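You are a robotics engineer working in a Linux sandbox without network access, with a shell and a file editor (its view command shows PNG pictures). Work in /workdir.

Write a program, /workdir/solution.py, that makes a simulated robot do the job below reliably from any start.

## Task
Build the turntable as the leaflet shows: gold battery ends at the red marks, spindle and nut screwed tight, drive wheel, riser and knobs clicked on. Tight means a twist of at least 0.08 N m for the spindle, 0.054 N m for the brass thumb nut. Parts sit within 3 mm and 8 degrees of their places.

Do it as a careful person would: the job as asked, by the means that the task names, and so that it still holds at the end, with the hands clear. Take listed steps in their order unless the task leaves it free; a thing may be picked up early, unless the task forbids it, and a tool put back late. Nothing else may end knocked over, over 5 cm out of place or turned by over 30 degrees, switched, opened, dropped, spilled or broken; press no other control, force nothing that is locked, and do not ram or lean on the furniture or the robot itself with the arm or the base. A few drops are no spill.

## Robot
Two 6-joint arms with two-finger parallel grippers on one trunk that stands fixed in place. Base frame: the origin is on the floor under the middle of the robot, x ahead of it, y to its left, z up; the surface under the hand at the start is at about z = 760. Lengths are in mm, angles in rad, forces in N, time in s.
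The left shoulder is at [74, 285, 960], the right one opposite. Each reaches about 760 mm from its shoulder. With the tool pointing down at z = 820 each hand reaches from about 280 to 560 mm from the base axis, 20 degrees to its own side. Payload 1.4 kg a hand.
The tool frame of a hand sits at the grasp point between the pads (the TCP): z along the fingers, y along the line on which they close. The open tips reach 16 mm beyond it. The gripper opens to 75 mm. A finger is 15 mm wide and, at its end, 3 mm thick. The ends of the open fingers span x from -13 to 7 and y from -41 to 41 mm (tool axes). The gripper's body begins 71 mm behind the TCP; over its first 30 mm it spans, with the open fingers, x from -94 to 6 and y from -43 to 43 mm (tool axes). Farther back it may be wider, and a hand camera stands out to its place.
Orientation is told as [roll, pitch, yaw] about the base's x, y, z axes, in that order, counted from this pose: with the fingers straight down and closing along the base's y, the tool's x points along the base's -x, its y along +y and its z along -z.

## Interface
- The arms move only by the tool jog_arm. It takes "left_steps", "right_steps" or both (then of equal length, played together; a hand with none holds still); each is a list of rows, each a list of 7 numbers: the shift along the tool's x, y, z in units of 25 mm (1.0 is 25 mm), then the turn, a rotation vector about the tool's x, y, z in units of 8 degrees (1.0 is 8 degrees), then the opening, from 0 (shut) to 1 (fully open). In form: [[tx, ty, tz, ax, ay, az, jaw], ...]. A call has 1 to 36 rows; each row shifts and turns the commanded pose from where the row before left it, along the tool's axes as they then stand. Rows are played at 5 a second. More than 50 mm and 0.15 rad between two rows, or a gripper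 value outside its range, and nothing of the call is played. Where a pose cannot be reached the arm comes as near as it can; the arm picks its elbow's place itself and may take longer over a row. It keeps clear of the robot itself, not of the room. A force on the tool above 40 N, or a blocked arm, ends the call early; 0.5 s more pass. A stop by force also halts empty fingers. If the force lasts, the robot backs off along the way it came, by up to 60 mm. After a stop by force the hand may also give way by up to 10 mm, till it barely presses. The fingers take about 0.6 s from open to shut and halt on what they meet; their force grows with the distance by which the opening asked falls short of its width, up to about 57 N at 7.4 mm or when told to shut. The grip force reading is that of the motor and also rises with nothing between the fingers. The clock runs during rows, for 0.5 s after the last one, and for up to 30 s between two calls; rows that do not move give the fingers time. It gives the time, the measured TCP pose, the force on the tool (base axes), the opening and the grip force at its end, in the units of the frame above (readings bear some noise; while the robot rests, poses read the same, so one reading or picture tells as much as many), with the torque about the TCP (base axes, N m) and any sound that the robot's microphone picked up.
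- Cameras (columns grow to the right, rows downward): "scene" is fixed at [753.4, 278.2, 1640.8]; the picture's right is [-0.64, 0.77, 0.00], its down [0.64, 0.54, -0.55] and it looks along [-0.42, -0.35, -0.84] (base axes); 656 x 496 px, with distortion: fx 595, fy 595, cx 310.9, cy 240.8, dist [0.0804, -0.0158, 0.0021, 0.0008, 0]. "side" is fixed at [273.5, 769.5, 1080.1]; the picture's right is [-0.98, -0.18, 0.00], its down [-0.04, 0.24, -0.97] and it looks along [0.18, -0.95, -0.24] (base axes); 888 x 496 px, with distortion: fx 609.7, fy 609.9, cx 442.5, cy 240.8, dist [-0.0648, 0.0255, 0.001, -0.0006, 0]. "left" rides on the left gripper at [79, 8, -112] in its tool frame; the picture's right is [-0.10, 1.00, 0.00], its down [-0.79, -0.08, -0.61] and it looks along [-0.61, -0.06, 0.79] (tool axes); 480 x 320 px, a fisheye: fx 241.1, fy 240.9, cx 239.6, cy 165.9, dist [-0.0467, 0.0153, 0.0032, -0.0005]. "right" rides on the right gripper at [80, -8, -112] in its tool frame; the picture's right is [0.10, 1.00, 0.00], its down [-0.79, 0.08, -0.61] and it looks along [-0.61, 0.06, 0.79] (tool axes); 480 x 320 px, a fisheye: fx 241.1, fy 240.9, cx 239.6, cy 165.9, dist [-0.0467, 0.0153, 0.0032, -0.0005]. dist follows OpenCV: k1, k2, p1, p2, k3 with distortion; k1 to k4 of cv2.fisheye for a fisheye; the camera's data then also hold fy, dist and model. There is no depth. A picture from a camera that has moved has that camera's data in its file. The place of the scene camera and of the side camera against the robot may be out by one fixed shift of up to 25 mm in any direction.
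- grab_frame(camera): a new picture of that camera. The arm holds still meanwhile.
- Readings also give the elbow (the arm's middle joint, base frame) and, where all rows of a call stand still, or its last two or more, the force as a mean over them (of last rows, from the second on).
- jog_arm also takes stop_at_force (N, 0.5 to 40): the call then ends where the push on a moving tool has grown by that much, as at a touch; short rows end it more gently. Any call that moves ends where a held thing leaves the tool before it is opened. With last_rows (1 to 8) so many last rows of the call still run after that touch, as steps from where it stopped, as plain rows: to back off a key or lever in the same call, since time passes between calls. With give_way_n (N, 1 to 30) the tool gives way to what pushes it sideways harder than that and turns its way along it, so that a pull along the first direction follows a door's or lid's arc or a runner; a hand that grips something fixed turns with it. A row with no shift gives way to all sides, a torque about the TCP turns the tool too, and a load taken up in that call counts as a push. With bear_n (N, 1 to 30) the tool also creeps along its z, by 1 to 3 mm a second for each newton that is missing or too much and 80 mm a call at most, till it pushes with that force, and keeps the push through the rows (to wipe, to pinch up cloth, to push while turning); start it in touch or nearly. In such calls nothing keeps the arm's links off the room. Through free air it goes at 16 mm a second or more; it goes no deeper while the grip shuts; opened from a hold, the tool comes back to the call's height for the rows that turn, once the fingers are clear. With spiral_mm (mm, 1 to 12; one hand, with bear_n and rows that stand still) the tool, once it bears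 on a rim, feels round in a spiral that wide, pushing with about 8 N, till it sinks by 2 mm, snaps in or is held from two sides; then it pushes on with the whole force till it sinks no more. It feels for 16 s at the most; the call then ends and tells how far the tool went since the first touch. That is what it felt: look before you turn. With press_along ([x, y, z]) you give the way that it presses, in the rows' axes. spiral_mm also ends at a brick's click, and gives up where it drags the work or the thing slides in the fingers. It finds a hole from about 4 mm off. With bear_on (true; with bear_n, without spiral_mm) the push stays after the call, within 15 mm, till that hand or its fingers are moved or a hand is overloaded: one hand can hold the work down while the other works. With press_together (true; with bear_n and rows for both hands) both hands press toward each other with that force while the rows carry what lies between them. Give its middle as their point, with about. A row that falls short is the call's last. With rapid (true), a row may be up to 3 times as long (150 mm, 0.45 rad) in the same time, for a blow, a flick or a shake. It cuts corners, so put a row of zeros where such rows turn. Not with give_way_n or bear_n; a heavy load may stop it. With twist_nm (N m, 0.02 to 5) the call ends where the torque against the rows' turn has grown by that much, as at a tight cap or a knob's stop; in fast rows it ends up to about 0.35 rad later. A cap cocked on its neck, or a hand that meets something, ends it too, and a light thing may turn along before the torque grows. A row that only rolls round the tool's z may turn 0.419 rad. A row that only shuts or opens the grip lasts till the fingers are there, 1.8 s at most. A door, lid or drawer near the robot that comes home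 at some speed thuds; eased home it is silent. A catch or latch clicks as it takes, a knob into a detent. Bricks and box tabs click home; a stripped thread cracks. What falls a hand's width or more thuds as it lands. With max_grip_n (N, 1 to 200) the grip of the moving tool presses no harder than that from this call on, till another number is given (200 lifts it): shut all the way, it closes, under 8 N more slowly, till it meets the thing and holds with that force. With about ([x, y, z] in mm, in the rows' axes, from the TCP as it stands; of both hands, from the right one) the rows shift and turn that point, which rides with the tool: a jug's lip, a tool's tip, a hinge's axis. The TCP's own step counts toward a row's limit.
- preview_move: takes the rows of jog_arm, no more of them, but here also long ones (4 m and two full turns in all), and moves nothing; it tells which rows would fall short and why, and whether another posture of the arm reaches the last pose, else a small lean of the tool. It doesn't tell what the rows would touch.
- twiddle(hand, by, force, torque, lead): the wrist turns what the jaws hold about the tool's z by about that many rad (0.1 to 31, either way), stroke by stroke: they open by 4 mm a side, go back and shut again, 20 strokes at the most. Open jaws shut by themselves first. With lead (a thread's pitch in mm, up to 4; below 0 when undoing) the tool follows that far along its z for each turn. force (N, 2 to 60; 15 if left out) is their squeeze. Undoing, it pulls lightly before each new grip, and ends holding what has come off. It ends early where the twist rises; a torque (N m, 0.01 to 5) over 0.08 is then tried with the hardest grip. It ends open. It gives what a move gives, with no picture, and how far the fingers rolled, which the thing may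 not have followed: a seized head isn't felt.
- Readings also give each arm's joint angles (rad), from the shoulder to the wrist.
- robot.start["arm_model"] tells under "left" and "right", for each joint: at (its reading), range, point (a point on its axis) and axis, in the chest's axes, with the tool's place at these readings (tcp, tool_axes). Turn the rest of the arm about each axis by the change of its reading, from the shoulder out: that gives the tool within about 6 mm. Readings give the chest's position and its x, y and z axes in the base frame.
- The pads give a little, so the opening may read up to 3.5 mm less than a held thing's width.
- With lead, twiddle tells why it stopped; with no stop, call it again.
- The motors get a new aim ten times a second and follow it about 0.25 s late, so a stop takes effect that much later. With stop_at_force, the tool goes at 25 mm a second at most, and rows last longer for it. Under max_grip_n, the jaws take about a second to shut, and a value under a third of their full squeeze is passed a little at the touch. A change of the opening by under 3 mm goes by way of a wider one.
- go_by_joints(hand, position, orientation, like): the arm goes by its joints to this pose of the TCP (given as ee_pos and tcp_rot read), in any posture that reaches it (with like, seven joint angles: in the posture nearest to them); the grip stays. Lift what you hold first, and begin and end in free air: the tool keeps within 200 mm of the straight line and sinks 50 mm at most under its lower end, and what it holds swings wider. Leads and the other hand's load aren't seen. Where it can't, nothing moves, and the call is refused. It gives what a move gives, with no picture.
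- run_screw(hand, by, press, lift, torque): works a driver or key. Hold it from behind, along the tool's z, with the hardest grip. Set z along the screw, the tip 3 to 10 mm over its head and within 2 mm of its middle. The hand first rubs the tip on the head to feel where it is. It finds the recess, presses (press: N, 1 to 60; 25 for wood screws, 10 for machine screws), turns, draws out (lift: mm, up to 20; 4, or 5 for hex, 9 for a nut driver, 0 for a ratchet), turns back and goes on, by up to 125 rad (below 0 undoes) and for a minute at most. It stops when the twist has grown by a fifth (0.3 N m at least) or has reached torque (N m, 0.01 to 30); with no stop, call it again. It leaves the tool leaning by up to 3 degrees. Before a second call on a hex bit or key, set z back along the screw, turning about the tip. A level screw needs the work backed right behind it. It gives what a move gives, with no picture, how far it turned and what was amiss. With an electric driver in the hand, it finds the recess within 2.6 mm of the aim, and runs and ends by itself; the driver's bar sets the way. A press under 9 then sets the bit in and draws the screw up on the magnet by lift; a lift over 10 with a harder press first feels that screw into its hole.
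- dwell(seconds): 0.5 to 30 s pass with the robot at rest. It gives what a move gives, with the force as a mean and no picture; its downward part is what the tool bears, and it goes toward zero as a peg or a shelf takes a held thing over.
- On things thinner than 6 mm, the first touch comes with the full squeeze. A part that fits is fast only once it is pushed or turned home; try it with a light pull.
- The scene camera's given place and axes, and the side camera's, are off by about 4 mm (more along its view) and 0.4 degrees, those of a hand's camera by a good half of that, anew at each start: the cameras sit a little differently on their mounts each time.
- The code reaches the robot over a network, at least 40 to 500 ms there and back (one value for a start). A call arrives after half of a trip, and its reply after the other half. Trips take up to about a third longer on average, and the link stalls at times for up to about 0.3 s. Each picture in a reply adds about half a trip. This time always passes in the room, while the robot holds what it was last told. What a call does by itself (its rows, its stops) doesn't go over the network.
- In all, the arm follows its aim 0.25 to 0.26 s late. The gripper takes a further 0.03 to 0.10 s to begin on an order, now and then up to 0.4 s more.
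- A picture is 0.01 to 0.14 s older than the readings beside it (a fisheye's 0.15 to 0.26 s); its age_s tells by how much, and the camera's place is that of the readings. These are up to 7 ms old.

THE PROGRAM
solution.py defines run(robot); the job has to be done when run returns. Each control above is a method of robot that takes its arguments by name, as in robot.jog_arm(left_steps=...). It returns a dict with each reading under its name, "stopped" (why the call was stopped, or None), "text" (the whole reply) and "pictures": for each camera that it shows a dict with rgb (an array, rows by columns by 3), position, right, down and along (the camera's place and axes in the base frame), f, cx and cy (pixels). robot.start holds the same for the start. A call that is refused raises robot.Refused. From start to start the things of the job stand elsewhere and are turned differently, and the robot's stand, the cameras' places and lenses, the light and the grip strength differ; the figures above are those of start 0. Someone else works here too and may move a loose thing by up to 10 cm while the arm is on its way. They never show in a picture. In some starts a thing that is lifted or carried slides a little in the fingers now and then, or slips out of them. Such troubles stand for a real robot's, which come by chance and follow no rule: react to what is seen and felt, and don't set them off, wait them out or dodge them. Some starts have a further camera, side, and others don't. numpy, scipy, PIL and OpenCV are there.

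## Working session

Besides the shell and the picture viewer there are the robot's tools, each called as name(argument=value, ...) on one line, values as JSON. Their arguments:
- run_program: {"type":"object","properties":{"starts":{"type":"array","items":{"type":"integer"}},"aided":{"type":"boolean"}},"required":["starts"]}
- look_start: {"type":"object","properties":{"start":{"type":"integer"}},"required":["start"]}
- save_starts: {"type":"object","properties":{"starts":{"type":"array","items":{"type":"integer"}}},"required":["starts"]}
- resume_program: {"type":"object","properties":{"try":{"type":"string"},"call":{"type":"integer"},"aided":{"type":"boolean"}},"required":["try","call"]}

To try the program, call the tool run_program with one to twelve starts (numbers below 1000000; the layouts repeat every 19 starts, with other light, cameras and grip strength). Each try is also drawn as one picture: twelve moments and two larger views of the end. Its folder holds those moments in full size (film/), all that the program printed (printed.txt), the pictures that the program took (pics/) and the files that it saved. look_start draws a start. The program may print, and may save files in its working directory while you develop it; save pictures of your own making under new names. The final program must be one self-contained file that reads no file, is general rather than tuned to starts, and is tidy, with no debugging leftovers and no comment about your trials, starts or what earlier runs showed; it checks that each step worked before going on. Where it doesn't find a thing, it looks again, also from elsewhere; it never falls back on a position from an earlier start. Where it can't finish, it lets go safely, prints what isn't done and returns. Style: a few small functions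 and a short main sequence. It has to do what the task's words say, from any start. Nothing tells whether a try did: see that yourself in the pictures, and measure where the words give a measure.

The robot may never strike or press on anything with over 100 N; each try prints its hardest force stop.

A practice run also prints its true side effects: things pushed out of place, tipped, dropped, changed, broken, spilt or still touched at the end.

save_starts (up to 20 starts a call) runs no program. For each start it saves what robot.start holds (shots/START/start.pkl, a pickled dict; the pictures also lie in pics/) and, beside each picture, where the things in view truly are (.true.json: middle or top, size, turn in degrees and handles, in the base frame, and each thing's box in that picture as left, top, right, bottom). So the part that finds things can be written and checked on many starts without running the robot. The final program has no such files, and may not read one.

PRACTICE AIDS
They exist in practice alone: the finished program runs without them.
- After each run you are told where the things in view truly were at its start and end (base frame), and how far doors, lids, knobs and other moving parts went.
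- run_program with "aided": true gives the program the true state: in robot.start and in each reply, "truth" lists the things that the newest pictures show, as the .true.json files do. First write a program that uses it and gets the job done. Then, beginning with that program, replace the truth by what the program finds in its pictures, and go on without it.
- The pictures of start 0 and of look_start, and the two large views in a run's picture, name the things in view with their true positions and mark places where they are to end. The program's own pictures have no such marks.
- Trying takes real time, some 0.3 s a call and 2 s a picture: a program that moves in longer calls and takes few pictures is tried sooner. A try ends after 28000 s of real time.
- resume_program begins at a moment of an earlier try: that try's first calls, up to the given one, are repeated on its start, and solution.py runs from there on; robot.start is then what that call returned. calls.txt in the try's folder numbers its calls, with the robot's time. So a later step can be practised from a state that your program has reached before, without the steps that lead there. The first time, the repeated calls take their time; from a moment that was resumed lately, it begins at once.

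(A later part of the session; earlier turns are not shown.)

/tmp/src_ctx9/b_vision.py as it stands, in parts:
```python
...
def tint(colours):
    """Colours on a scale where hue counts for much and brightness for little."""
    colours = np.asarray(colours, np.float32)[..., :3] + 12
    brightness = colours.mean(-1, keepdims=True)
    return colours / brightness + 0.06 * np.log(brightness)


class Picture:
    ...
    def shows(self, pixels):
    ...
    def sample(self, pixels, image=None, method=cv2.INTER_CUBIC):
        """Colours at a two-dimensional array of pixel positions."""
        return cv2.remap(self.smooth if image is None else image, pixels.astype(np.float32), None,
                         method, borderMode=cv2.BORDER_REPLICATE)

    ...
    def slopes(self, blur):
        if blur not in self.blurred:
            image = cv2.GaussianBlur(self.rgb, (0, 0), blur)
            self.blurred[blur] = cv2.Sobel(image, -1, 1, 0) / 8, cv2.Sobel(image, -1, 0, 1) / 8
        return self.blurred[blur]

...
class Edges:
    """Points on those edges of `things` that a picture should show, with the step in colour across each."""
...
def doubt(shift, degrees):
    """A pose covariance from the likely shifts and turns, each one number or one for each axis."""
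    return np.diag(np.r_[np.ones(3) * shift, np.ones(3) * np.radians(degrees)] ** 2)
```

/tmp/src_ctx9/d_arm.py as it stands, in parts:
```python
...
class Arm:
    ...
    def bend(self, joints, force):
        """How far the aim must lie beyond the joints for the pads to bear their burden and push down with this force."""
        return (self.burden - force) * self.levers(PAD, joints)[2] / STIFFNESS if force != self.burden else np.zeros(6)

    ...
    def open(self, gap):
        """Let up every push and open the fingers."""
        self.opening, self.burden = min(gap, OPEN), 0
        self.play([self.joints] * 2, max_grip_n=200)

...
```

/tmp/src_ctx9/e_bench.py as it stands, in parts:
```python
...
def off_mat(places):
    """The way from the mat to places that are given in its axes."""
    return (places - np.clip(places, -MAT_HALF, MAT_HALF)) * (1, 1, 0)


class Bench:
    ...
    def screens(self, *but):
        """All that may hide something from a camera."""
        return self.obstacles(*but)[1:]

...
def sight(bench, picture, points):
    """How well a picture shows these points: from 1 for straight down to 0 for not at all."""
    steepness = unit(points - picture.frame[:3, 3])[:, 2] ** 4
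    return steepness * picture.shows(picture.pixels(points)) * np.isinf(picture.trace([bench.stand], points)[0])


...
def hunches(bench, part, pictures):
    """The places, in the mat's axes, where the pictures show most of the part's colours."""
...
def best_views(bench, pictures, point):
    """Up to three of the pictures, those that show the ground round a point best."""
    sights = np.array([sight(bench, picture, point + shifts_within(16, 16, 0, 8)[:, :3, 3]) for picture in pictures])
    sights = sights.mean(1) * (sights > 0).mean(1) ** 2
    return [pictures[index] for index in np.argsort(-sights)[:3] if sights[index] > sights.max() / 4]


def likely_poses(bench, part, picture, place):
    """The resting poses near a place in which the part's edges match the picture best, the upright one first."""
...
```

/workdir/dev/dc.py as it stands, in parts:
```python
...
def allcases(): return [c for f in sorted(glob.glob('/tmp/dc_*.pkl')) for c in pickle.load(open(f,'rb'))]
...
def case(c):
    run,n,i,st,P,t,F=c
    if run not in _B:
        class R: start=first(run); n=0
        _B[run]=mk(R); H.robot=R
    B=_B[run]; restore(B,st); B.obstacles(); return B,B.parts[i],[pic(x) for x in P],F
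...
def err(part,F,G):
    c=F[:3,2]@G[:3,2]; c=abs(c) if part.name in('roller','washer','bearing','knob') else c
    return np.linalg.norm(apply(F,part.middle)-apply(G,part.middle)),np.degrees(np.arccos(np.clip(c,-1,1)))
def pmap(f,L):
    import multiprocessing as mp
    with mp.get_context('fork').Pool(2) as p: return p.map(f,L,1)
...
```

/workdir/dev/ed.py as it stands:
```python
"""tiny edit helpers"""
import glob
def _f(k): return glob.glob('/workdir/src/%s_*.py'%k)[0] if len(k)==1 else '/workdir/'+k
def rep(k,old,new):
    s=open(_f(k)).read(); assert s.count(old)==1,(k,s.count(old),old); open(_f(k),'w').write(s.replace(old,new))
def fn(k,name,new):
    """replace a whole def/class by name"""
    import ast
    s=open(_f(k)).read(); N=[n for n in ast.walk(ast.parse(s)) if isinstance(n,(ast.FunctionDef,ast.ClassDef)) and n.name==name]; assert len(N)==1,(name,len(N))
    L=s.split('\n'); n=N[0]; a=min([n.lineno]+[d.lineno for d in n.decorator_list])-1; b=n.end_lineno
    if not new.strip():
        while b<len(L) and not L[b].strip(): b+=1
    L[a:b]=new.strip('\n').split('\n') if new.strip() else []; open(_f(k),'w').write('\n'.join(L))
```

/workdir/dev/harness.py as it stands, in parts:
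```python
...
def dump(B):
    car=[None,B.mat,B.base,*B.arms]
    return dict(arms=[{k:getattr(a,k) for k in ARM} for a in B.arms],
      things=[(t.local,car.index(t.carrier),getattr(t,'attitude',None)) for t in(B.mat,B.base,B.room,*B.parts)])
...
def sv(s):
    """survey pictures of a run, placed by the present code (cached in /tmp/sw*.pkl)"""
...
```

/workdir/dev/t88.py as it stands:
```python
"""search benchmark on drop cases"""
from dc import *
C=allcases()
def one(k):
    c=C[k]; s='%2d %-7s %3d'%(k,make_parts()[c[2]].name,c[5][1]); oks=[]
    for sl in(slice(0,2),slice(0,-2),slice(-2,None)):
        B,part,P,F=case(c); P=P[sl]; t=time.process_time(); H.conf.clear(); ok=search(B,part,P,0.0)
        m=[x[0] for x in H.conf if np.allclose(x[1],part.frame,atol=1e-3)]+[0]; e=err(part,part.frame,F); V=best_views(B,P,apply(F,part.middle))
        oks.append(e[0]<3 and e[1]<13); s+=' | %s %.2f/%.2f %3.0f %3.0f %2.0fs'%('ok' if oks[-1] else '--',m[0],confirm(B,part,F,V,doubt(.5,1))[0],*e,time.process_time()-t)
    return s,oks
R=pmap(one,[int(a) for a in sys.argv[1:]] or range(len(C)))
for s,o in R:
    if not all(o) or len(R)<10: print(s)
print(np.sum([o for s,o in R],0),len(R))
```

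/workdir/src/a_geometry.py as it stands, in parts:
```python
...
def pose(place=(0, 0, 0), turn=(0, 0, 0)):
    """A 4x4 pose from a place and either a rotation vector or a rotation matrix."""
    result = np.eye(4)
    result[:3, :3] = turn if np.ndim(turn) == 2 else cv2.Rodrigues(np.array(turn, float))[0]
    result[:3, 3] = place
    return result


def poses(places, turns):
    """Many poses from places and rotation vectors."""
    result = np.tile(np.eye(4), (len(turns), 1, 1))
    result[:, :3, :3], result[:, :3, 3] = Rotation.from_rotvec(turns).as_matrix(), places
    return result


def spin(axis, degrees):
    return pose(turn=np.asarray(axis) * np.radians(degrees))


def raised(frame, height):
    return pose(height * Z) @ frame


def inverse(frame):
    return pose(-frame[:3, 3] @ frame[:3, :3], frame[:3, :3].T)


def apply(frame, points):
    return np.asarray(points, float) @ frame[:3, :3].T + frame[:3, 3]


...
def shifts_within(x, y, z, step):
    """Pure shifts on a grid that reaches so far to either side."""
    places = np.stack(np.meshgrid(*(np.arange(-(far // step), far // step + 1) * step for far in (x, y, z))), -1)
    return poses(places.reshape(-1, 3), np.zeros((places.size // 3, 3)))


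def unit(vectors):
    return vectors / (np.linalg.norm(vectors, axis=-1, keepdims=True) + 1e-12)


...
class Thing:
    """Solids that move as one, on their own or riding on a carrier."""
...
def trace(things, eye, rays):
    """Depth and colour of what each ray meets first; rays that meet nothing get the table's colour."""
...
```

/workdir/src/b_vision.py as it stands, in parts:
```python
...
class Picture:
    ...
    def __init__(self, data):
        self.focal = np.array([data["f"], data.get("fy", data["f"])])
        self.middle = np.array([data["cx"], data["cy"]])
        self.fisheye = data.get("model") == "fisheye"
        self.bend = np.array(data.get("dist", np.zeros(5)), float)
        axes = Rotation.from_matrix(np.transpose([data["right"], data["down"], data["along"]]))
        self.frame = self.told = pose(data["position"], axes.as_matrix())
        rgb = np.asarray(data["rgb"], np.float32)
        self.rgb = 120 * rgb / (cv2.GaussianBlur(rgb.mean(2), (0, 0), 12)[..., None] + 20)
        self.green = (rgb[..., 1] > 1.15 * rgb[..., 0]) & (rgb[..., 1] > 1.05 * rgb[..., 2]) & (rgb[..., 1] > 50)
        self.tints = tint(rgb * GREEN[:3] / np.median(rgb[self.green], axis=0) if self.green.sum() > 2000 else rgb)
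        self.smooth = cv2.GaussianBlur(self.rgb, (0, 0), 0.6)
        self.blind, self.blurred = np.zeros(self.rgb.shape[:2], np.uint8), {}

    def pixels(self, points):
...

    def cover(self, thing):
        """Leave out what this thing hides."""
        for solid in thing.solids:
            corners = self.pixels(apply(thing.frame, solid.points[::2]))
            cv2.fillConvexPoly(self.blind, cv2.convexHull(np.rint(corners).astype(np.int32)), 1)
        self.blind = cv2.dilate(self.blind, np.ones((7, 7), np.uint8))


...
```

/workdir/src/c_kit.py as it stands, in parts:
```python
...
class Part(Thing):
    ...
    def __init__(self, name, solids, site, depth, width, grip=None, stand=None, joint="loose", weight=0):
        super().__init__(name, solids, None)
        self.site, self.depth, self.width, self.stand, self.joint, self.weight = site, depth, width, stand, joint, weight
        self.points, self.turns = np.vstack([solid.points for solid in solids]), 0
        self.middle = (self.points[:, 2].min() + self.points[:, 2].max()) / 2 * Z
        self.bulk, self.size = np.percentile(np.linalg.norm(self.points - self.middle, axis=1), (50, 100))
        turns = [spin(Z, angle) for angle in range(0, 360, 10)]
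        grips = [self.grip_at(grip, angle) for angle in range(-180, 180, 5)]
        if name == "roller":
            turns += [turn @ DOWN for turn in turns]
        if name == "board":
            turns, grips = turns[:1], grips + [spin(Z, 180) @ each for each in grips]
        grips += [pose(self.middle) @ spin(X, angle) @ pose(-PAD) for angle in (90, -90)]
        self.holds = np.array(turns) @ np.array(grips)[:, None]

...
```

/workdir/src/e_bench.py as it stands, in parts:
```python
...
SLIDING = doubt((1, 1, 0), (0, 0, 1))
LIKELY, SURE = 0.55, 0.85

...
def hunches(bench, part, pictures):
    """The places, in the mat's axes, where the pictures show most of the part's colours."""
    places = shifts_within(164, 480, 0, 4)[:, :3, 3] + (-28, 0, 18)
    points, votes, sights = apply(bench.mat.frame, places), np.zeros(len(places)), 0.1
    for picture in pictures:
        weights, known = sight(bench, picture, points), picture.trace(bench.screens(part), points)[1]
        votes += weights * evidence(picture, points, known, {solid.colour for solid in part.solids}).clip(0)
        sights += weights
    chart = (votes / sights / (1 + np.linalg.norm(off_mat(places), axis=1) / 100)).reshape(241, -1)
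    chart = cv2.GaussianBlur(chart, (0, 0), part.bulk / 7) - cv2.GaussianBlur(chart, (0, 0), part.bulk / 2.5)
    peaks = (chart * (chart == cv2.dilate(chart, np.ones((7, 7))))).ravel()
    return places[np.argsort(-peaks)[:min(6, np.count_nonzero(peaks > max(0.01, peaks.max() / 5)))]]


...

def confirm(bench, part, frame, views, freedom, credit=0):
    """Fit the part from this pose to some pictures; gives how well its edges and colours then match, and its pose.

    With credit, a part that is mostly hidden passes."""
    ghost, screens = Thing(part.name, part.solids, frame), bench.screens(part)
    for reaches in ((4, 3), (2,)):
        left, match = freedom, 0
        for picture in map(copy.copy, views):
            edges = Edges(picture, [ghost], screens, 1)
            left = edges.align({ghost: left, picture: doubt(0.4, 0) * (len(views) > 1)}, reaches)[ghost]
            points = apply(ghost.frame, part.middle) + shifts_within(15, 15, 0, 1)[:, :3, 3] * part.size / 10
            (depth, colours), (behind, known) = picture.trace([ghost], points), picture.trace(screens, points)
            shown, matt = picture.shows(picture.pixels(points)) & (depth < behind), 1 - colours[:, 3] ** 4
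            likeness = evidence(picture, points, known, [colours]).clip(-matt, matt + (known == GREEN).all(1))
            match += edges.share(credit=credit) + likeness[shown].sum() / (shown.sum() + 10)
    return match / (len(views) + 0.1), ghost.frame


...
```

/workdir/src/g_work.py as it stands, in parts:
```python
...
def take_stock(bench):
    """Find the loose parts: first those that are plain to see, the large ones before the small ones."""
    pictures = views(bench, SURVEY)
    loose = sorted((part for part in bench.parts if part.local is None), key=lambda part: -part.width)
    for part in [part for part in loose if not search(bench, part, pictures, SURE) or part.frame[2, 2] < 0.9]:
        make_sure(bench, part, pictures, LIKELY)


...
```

View /workdir/v/a.png

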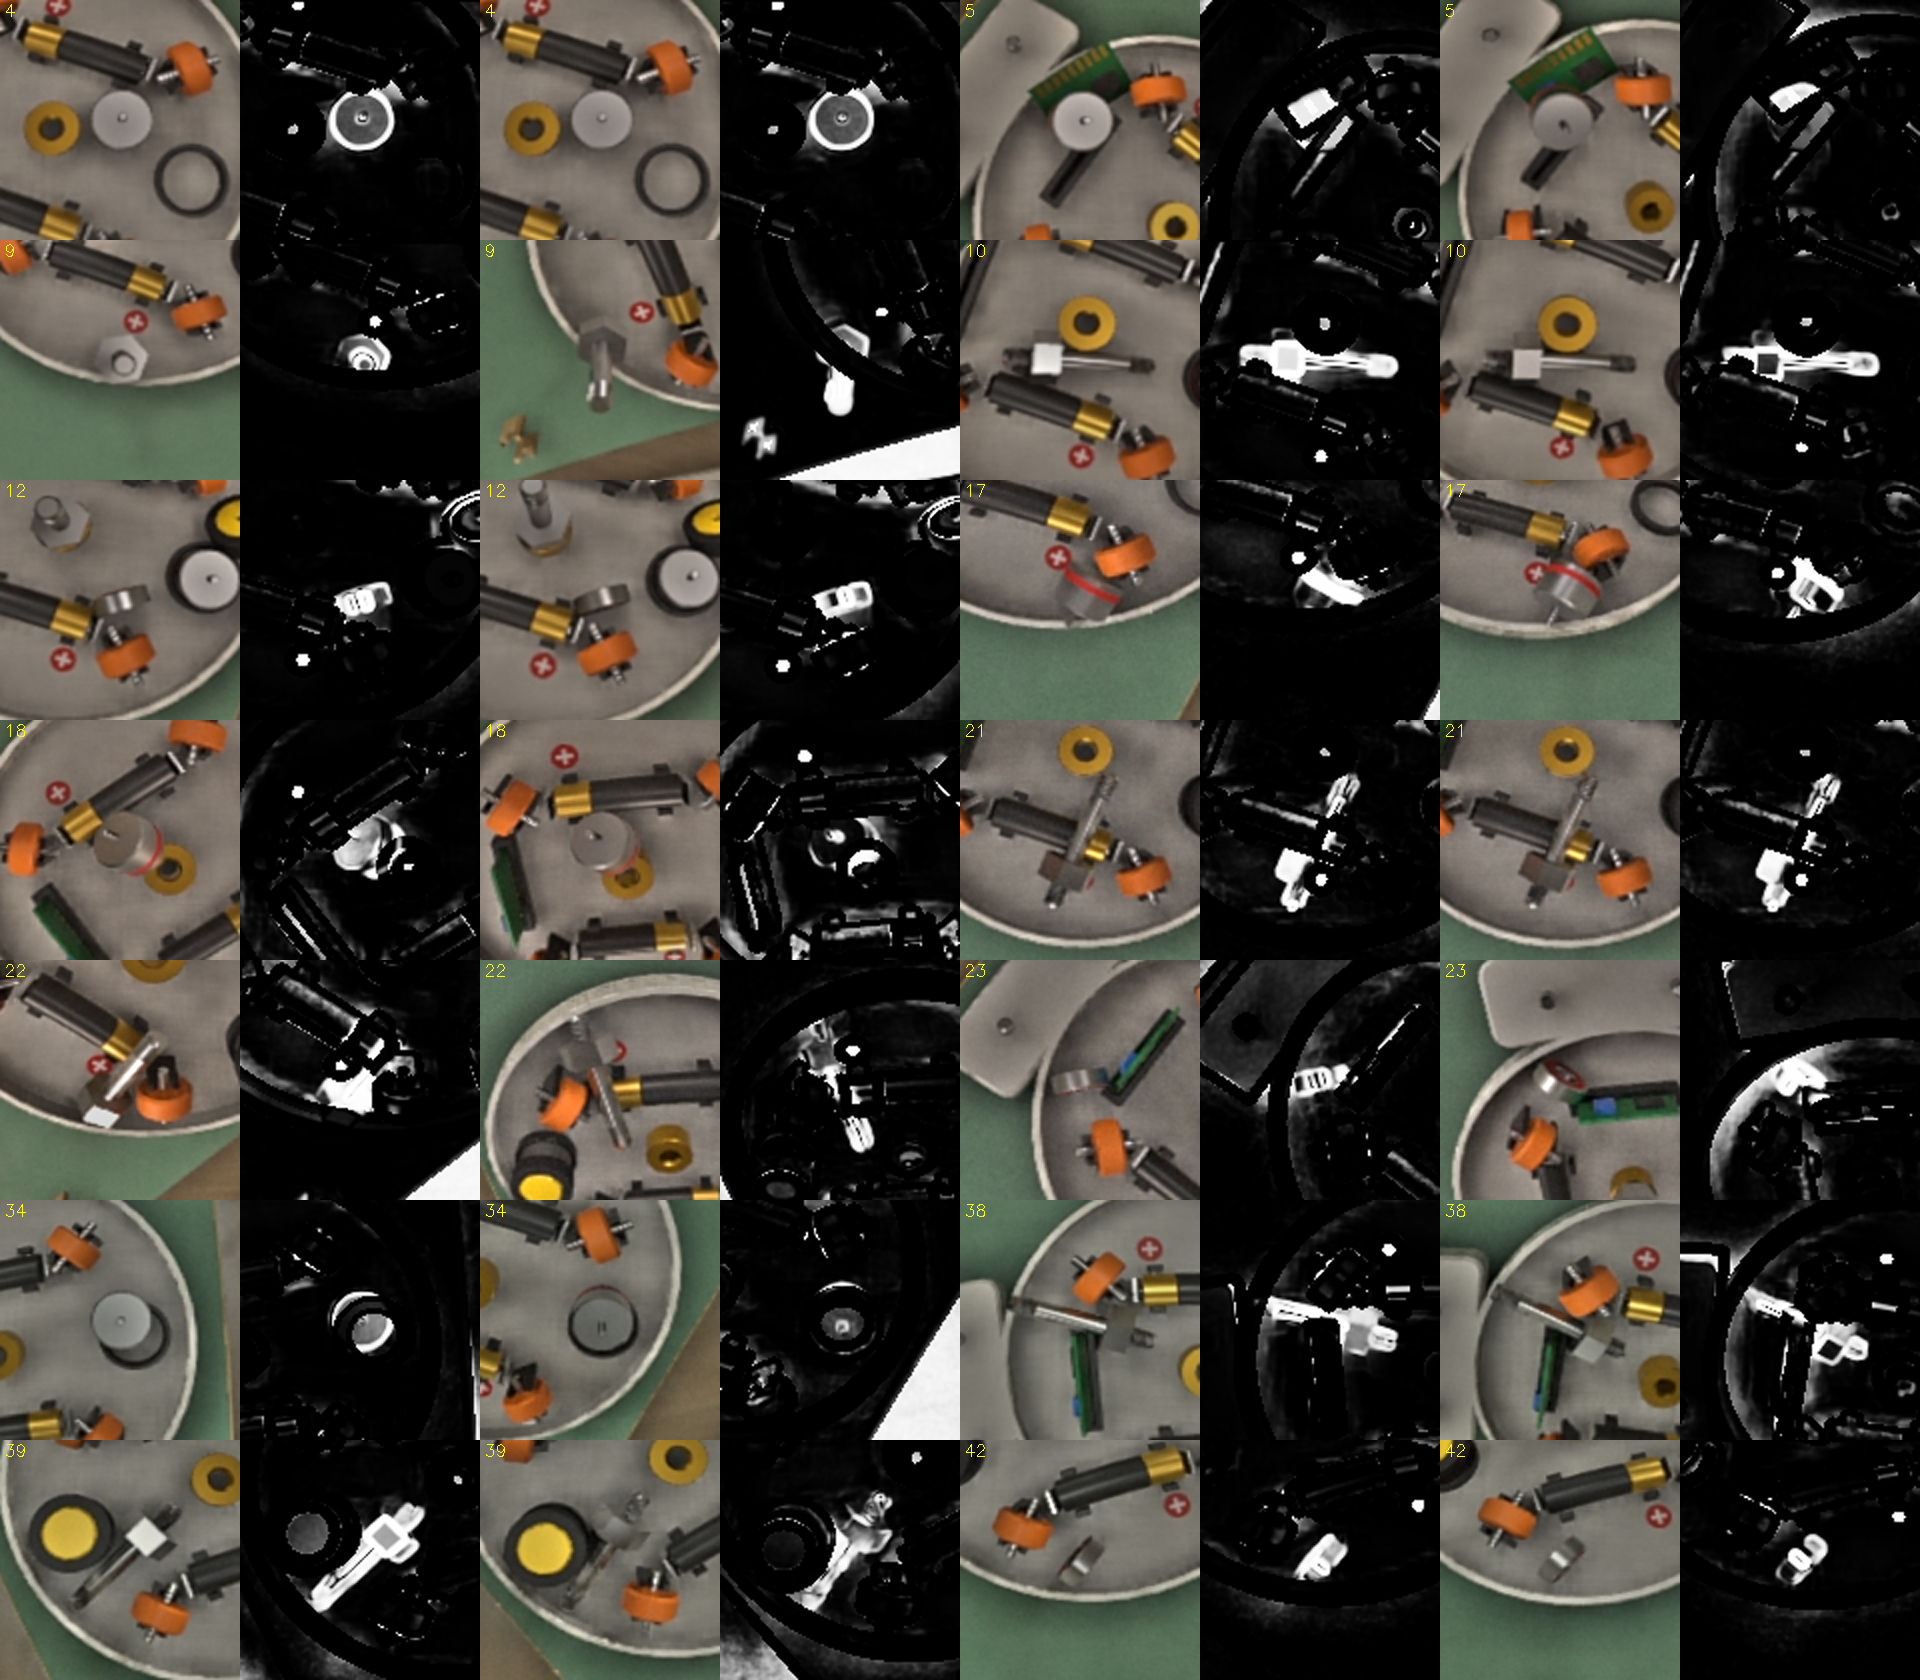

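```bash
cd /workdir/dev; python - <<'EOF'
from ed import *
rep('b','''        self.blind, self.blurred = np.zeros(self.rgb.shape[:2], np.uint8), {}
''','''        self.blind, self.odd, self.blurred = np.zeros(rgb.shape[:2], np.uint8), np.zeros(rgb.shape[:2]), {}
''')
rep('b','''    def cover(self, thing):''','''    def mark_oddities(self, things):
        """Note in `odd` how foreign each pixel of a hand camera is to the known things; below 0 where it bears them out."""
        pixels, angles = np.stack(np.indices(self.blind.shape)[::-1], -1), np.linspace(0, 1.5, 200)
        flat = (pixels - self.middle) / self.focal
        angle = np.interp(np.linalg.norm(flat, axis=2, keepdims=True), angles * np.polyval([*self.bend[::-1], 1], angles ** 2), angles)
        rays = np.dstack([unit(flat) * np.sin(angle), np.cos(angle)]) @ self.frame[:3, :3].T
        shown, known = self.shows(pixels) & (rays[..., 2] < -0.6), np.zeros((*self.blind.shape, 4))
        known[shown] = trace(things, self.frame[:3, 3], rays[shown])[1]
        seen, usual = cv2.GaussianBlur(self.tints, (0, 0), 0.7), tint(known)
        grounds = [(known == colour).all(2) for colour in (WHITE, GREEN, WOOD, SLATE)]
        for ground in filter(np.any, grounds):
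            usual[ground] += np.median((seen - usual)[ground], axis=0).clip(-0.03, 0.03)
        low, high = (bound(usual, cv2.getStructuringElement(cv2.MORPH_ELLIPSE, (7, 7))) for bound in (cv2.erode, cv2.dilate))
        even, off = (low == high).all(2), np.linalg.norm(seen - seen.clip(low, high), axis=2)
        plain = np.hypot(off / 0.07, np.linalg.norm(np.dstack(self.slopes(0.8)), axis=2) / 16)
        odds = np.where(even & np.any(grounds, 0), plain, off / np.where((known == BLACK).all(2), 0.11, 0.2)) ** 4
        self.odd = cv2.GaussianBlur(np.float32(shown * (odds / (odds + 1) - 0.3 * even)), (0, 0), 1)

    def cover(self, thing):''')
rep('e','''    places = shifts_within(164, 480, 0, 4)[:, :3, 3] + (-28, 0, 18)
    points, votes, sights = apply(bench.mat.frame, places), np.zeros(len(places)), 0.1
''','''    places = shifts_within(164, 480, 0, 4)[:, :3, 3] + (-28, 0, 9)
    places[:, 2] += bench.heights(apply(bench.mat.frame, places), part).clip(MAT_TOP, FLOOR)
    points, votes, sights = apply(bench.mat.frame, places), np.zeros(len(places)), 0.1
''')
rep('e','''        sights += weights
''','''        votes += weights * picture.sample(picture.pixels(points)[None], picture.odd)[0].clip(0)
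        sights += weights
''')
rep('e','''def confirm(''','''def leaning_poses(bench, part, place):
    """For each way that the part may be turned, the poses near a place in which it would rest on whatever is there."""
    reach, radius, step = int(4 + 0.4 * part.size), int(part.size / CELL) + 1, max(6, 170 / part.size)
    tilts = np.arange(-1, (360 if part.name == "board" else 180) // step + 2) * 180 / (180 // step)
    leans = [spin(Y, tilt) @ pose(-part.middle) for tilt in tilts]
    cells = np.argwhere(np.ones((radius + 1, radius + 1))) * 2
    rays = unit(np.c_[(cells - radius // 2 * 2) * CELL, np.full(len(cells), 1e5)])
    bellies = [1e5 - trace([Thing("", part.solids, lean)], -1e5 * Z, rays)[0] for lean in leans]
    points = shifts_within(reach + radius, reach + radius, 0, 1)[:, [1, 0, 2], 3] * CELL
    for heading in np.linspace(0, 360, int(360 / step), endpoint=False):
        frame = bench.mat.frame @ pose(place * (1, 1, 0)) @ spin(Z, heading)
        ground = np.float32(bench.heights(apply(frame, points), part)).reshape(2 * (reach + radius) + 1, -1)
        under = np.lib.stride_tricks.sliding_window_view(ground, (2 * reach + 1,) * 2)[tuple(cells.T)]
        heights = np.array([(under[belly > -99] + belly[belly > -99, None, None]).max(0) for belly in bellies])
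        for lean, height, next_height in zip(leans[1:], heights[1:], np.minimum(heights[:-2], heights[2:])):
            rests = height < next_height + 0.2
            if rests.any():
                places = np.c_[(np.argwhere(rests) - reach - radius % 2) * CELL, height[rests]]
                yield frame @ poses(places, 0 * places) @ lean


def oddness(part, frames, views):
    """How much of what is foreign in the pictures the part would cover in these poses, which are turned alike."""
    ghost, middles, total = Thing(part.name, part.solids, frames[len(frames) // 2]), frames[:, :3] @ np.r_[part.middle, 1], 0
    around = shifts_within(9, 9, 0, 1)[:, :3, 3] * part.size / 7
    for picture in views:
        covered = around[np.isfinite(picture.trace([ghost], middles[len(frames) // 2] + around)[0]) | ~around.any(1)]
        total += picture.sample(picture.pixels(middles[:, None] + covered), picture.odd, cv2.INTER_LINEAR).sum(1)
    return total * (part.size / 7) ** 2 / part.area / max(len(views), 1)


def odd_poses(bench, part, views, place):
    """The few poses near a place, leaning ones too, that best account for what is foreign in the pictures."""
    covering = [(oddness(part, frames, views), frames) for frames in leaning_poses(bench, part, place)]
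    found, chosen = [], []
    for scores, frames in sorted(covering, key=lambda each: -each[0].max())[:250]:
        best = np.argsort(-scores)[:60]
        ghost = Thing(part.name, part.solids, frames[best[0]])
        for picture in views:
            edges = Edges(picture, [ghost], [bench.mat, bench.base], 3)
            scores[best] += 2 * edges.scores(frames[best] @ inverse(ghost.frame), 1.5) / len(views) * len(edges.owner) / (len(edges.owner) + 10)
        found.append((scores.max(), frames[scores.argmax()]))
    for _, frame in sorted(found, key=lambda each: -each[0]):
        if all(abs(apply(frame - other, [(0, 0, 0), 2 * part.middle + 10 * Z])).max() > 5 for other in chosen):
            chosen.append(frame)
    return chosen[:6]


def confirm(''')
rep('e','LIKELY, SURE = 0.55, 0.85','LIKELY, SURE, CELL = 0.55, 0.85, 1.5')
rep('c','''        turns = [spin(Z, angle) for angle in range(0, 360, 10)]
''','''        self.area = ConvexHull(self.points).area / 4
        turns = [spin(Z, angle) for angle in range(0, 360, 10)]
''')
EOF
cat > p6.py <<'EOF'
"""hunch ranks"""
from dc import *
def one(k):
    B,part,P,F=case(C[k]); m=apply(inverse(B.mat.frame)@F,part.middle); s='%2d %-7s'%(k,part.name); bad=0
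    for p in P: p.mark_oddities(B.screens(part))
    for sl in(slice(0,-2),slice(-2,None)):
        pl=hunches(B,part,P[sl]); d=np.linalg.norm((pl-m)[:,:2],axis=1); i=d.argmin()
        s+=' | #%d d %3.0f %s'%(i,d[i],pl[0][:2]); bad|=i>0 or d[i]>.6*part.size
    return s*int(bad)
if __name__=='__main__':
    C=allcases(); print('\n'.join(filter(None,pmap(one,range(len(C))))))
EOF
time python p6.py
```

```text
 4 motor   | #0 d  13 [36.  0.] | #1 d  12 [-128.   20.]
 8 wheel   | #0 d  15 [88. 40.] | #0 d   2 [80. 28.]
10 spindle | #0 d  20 [ 40. -12.] | #1 d  13 [-124. -172.]
12 bearing | #1 d   1 [   4. -248.] | #0 d   1 [ 48. -20.]
15 battery | #0 d  13 [-36. -20.] | #0 d  17 [-32. -20.]
18 motor   | #4 d  12 [-128. -384.] | #0 d  10 [12. 12.]
21 spindle | #0 d  16 [ 24. -52.] | #1 d  20 [-128. -232.]
22 spindle | #2 d  12 [-136. -320.] | #1 d   8 [-128. -152.]
29 spindle | #2 d  12 [136. -24.] | #0 d  12 [136. -72.]
33 motor   | #2 d   3 [136.  72.] | #0 d   2 [44. -4.]
34 motor   | #1 d   4 [132.  80.] | #1 d   9 [124.  24.]
38 spindle | #1 d  16 [-16.  16.] | #2 d  16 [-124.  -68.]
real	0m28.967s
user	0m55.150s
sys	0m1.273s
```

```bash
cd /workdir/dev; python - <<'EOF'
from harness import *
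for s in (1,3,5,7,8,12,13,14,16,17):
    B,P,T=sv(s); o=[]
    for pts in ([(7.4+6*np.cos(a),-252+6*np.sin(a),22) for a in range(6)]+[(7.7+x,y,18) for x in(-4,4) for y in(-330,-320,-300)],[(x,y,0) for x in(-140,-160,135) for y in range(-300,300,20)]):
        pts=apply(B.mat.frame,pts); V=np.vstack([p.sample(p.pixels(pts)[None],p.tints)[0][sight(B,p,pts)>.4] for p in P]); o+=[np.median(V,0),np.percentile(np.linalg.norm(V-np.median(V,0),axis=1),90).round(2)]
    print(s,*o)
print(tint(WOOD),tint((120,100,65)))
EOF
```

```text
1 [1.44 1.34 1.12] 0.2 [1.38 1.29 1.14] 0.1
3 [1.29 1.3  1.28] 0.25 [1.39 1.29 1.13] 0.07
5 [1.44 1.33 1.12] 0.18 [1.4  1.3  1.13] 0.05
7 [1.47 1.33 1.09] 0.19 [1.38 1.29 1.13] 0.07
8 [1.46 1.33 1.11] 0.16 [1.39 1.29 1.13] 0.05
12 [1.46 1.33 1.12] 0.53 [1.37 1.28 1.13] 0.08
13 [1.45 1.34 1.12] 0.37 [1.38 1.28 1.12] 0.1
14 [1.45 1.33 1.11] 0.45 [1.4  1.29 1.13] 0.09
16 [1.45 1.33 1.12] 0.41 [1.39 1.29 1.13] 0.08
17 [1.44 1.33 1.12] 0.21 [1.4  1.29 1.13] 0.06
[1.4  1.3  1.13] [1.51 1.33 1.  ]
```

```bash
cd /workdir/dev; python - <<'EOF'
from ed import *
rep('b','''        even, off = (low == high).all(2), np.linalg.norm(seen - seen.clip(low, high), axis=2)
        plain = np.hypot(off / 0.07, np.linalg.norm(np.dstack(self.slopes(0.8)), axis=2) / 16)
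        odds = np.where(even & np.any(grounds, 0), plain, off / np.where((known == BLACK).all(2), 0.11, 0.2)) ** 4
''','''        even = (low == high).all(2)
        leeway = np.select([*grounds & even, (known == BLACK).all(2)], (0.07, 0.07, 0.16, 0.07, 0.11), 0.2)
        roughness = np.linalg.norm(np.dstack(self.slopes(0.8)), axis=2) / 16 * (grounds & even).any(0)
        odds = np.hypot(np.linalg.norm(seen - seen.clip(low, high), axis=2) / leeway, roughness) ** 4
''')
rep('b','grounds = [(known == colour).all(2) for colour in (WHITE, GREEN, WOOD, SLATE)]','grounds = np.array([(known == colour).all(2) for colour in (WHITE, GREEN, WOOD, SLATE)])')
fn('e','search','''
def search(bench, part, pictures, least=LIKELY, loyalty=0.0, thorough=True):
    """Look for a part all over some pictures, with so much favour for its believed place; tells whether it was found."""
    if not pictures:
        return False
    for picture in pictures * thorough:
        picture.mark_oddities(bench.screens(part))
    berths = [raised(bench.base.frame @ part.site, height) for height in (0, 4, 8)]
    berths += [] if part.stand is None else [bench.mat.frame @ part.stand]
    tries = [(frame, best_views(bench, pictures, frame[:3, 3]), 0) for frame in berths]
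    for rank, place in enumerate(hunches(bench, part, pictures)):
        views = best_views(bench, pictures, apply(bench.mat.frame, place))
        unlikely = max(np.linalg.norm(off_mat(place)) - 80, 0) / 150
        for frame in likely_poses(bench, part, views[0], place) if views else []:
            tries.append((frame, views, unlikely + 0.1 * (frame[2, 2] < 0.9)))
        if views and thorough and rank < 3 and part.name != "platter":
            tries += [(frame, views, unlikely + 0.15) for frame in odd_poses(bench, part, views[:2], place)]
    if loyalty:
        tries = [(frame, views, malus + loyalty * (np.linalg.norm(apply(frame - part.frame, part.middle)) > 25))
                 for frame, views, malus in tries]

    def rated(tries, freedom, handicap):
        fits = [(*confirm(bench, part, frame, views, freedom), views, malus) for frame, views, malus in tries]
        return sorted(((match + oddness(part, frame[None], views) - malus - handicap, (frame, views, malus))
                       for match, frame, views, malus in fits), key=lambda each: -each[0])

    search.tries = tries
    resting = rated(tries, 9 * SLIDING, 0)
    askew = rated([each for _, each in resting[:6]], doubt(3, 8), 0.15)
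    match, (frame, _, _) = max(resting + askew, key=lambda each: each[0])
    if match > least:
        part.carrier, part.frame = None, frame
    return match > least
''')
rep('g','not search(bench, part, pictures, SURE) or','not search(bench, part, pictures, SURE, thorough=False) or')
rep('dev/t88.py','for sl in(slice(0,2),slice(0,-2),slice(-2,None)):','for j,sl in enumerate((slice(0,-2),slice(-2,None))):')
rep('dev/t88.py',"        m=[x[0]","        pickle.dump([(f,[P.index(v) for v in V],m) for f,V,m in search.tries],open('/tmp/tries/%d_%d.pkl'%(k,j),'wb'))\n        m=[x[0]")
rep('dev/dc.py',"('roller','washer','bearing','knob')","('roller','washer','bearing','knob','wheel')")
EOF
mkdir -p /tmp/tries; python p6.py; time python t88.py
```

```text
 4 motor   | #0 d  13 [36.  0.] | #0 d  12 [44. 24.]
 8 wheel   | #0 d  15 [88. 40.] | #0 d   2 [80. 28.]
10 spindle | #0 d  20 [ 40. -12.] | #0 d  13 [  8. -20.]
15 battery | #0 d  13 [-36. -20.] | #0 d  17 [-32. -20.]
18 motor   | #2 d  12 [-132. -384.] | #0 d  10 [12. 12.]
21 spindle | #0 d  16 [ 24. -52.] | #0 d  20 [ 28. -56.]
22 spindle | #0 d  12 [ 44. -60.] | #1 d   8 [-124. -132.]
38 spindle | #1 d  16 [-16.  16.] | #2 d  16 [-16.  20.]
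 5 motor     8 | ok 0.89/0.91   1   5 10s | -- 0.90/1.05   9   8 10s
 7 wheel    36 | ok 1.09/1.10   0   4  4s | -- 0.91/0.99   7  37  4s
 9 spindle   0 | -- 0.54/0.84 248  99 20s | ok 0.81/0.82   0   0 19s
10 spindle  99 | -- 0.51/0.78 292 102 22s | -- 0.53/0.61   8  10 20s
12 bearing  90 | -- 0.49/0.79   8  55  5s | -- 0.40/0.78   7  31  8s
14 battery  90 | -- 0.92/1.08   3   2 13s | ok 1.26/1.24   0   1  4s
18 motor    42 | -- 0.74/0.75 434  44 13s | -- 0.61/0.90 223 116 12s
21 spindle  88 | -- 0.57/0.69 249  89 18s | ok 0.76/0.77   0   1 19s
22 spindle  73 | -- 0.47/0.62 246  74 19s | ok 0.68/0.68   1   2 15s
23 bearing  90 | -- 0.45/0.80 279  76  8s | -- 0.36/0.87 205  89  6s
29 spindle  98 | -- 0.86/0.62 201  14 14s | ok 0.62/0.65   3   2  6s
33 motor     0 | -- 0.60/0.88 261 137 23s | ok 0.80/0.88   1   1 20s
34 motor     0 | ok 0.88/0.92   1   2 22s | -- 0.63/0.90 278 140 16s
37 wheel    29 | -- 1.02/1.24   6  33  6s | ok 1.17/1.21   1   3  4s
39 spindle  98 | -- 0.86/0.64 316 119 27s | -- 0.67/0.62 285  62 18s
[31 35] 43
real	7m24.034s
user	14m26.911s
sys	0m1.618s
```

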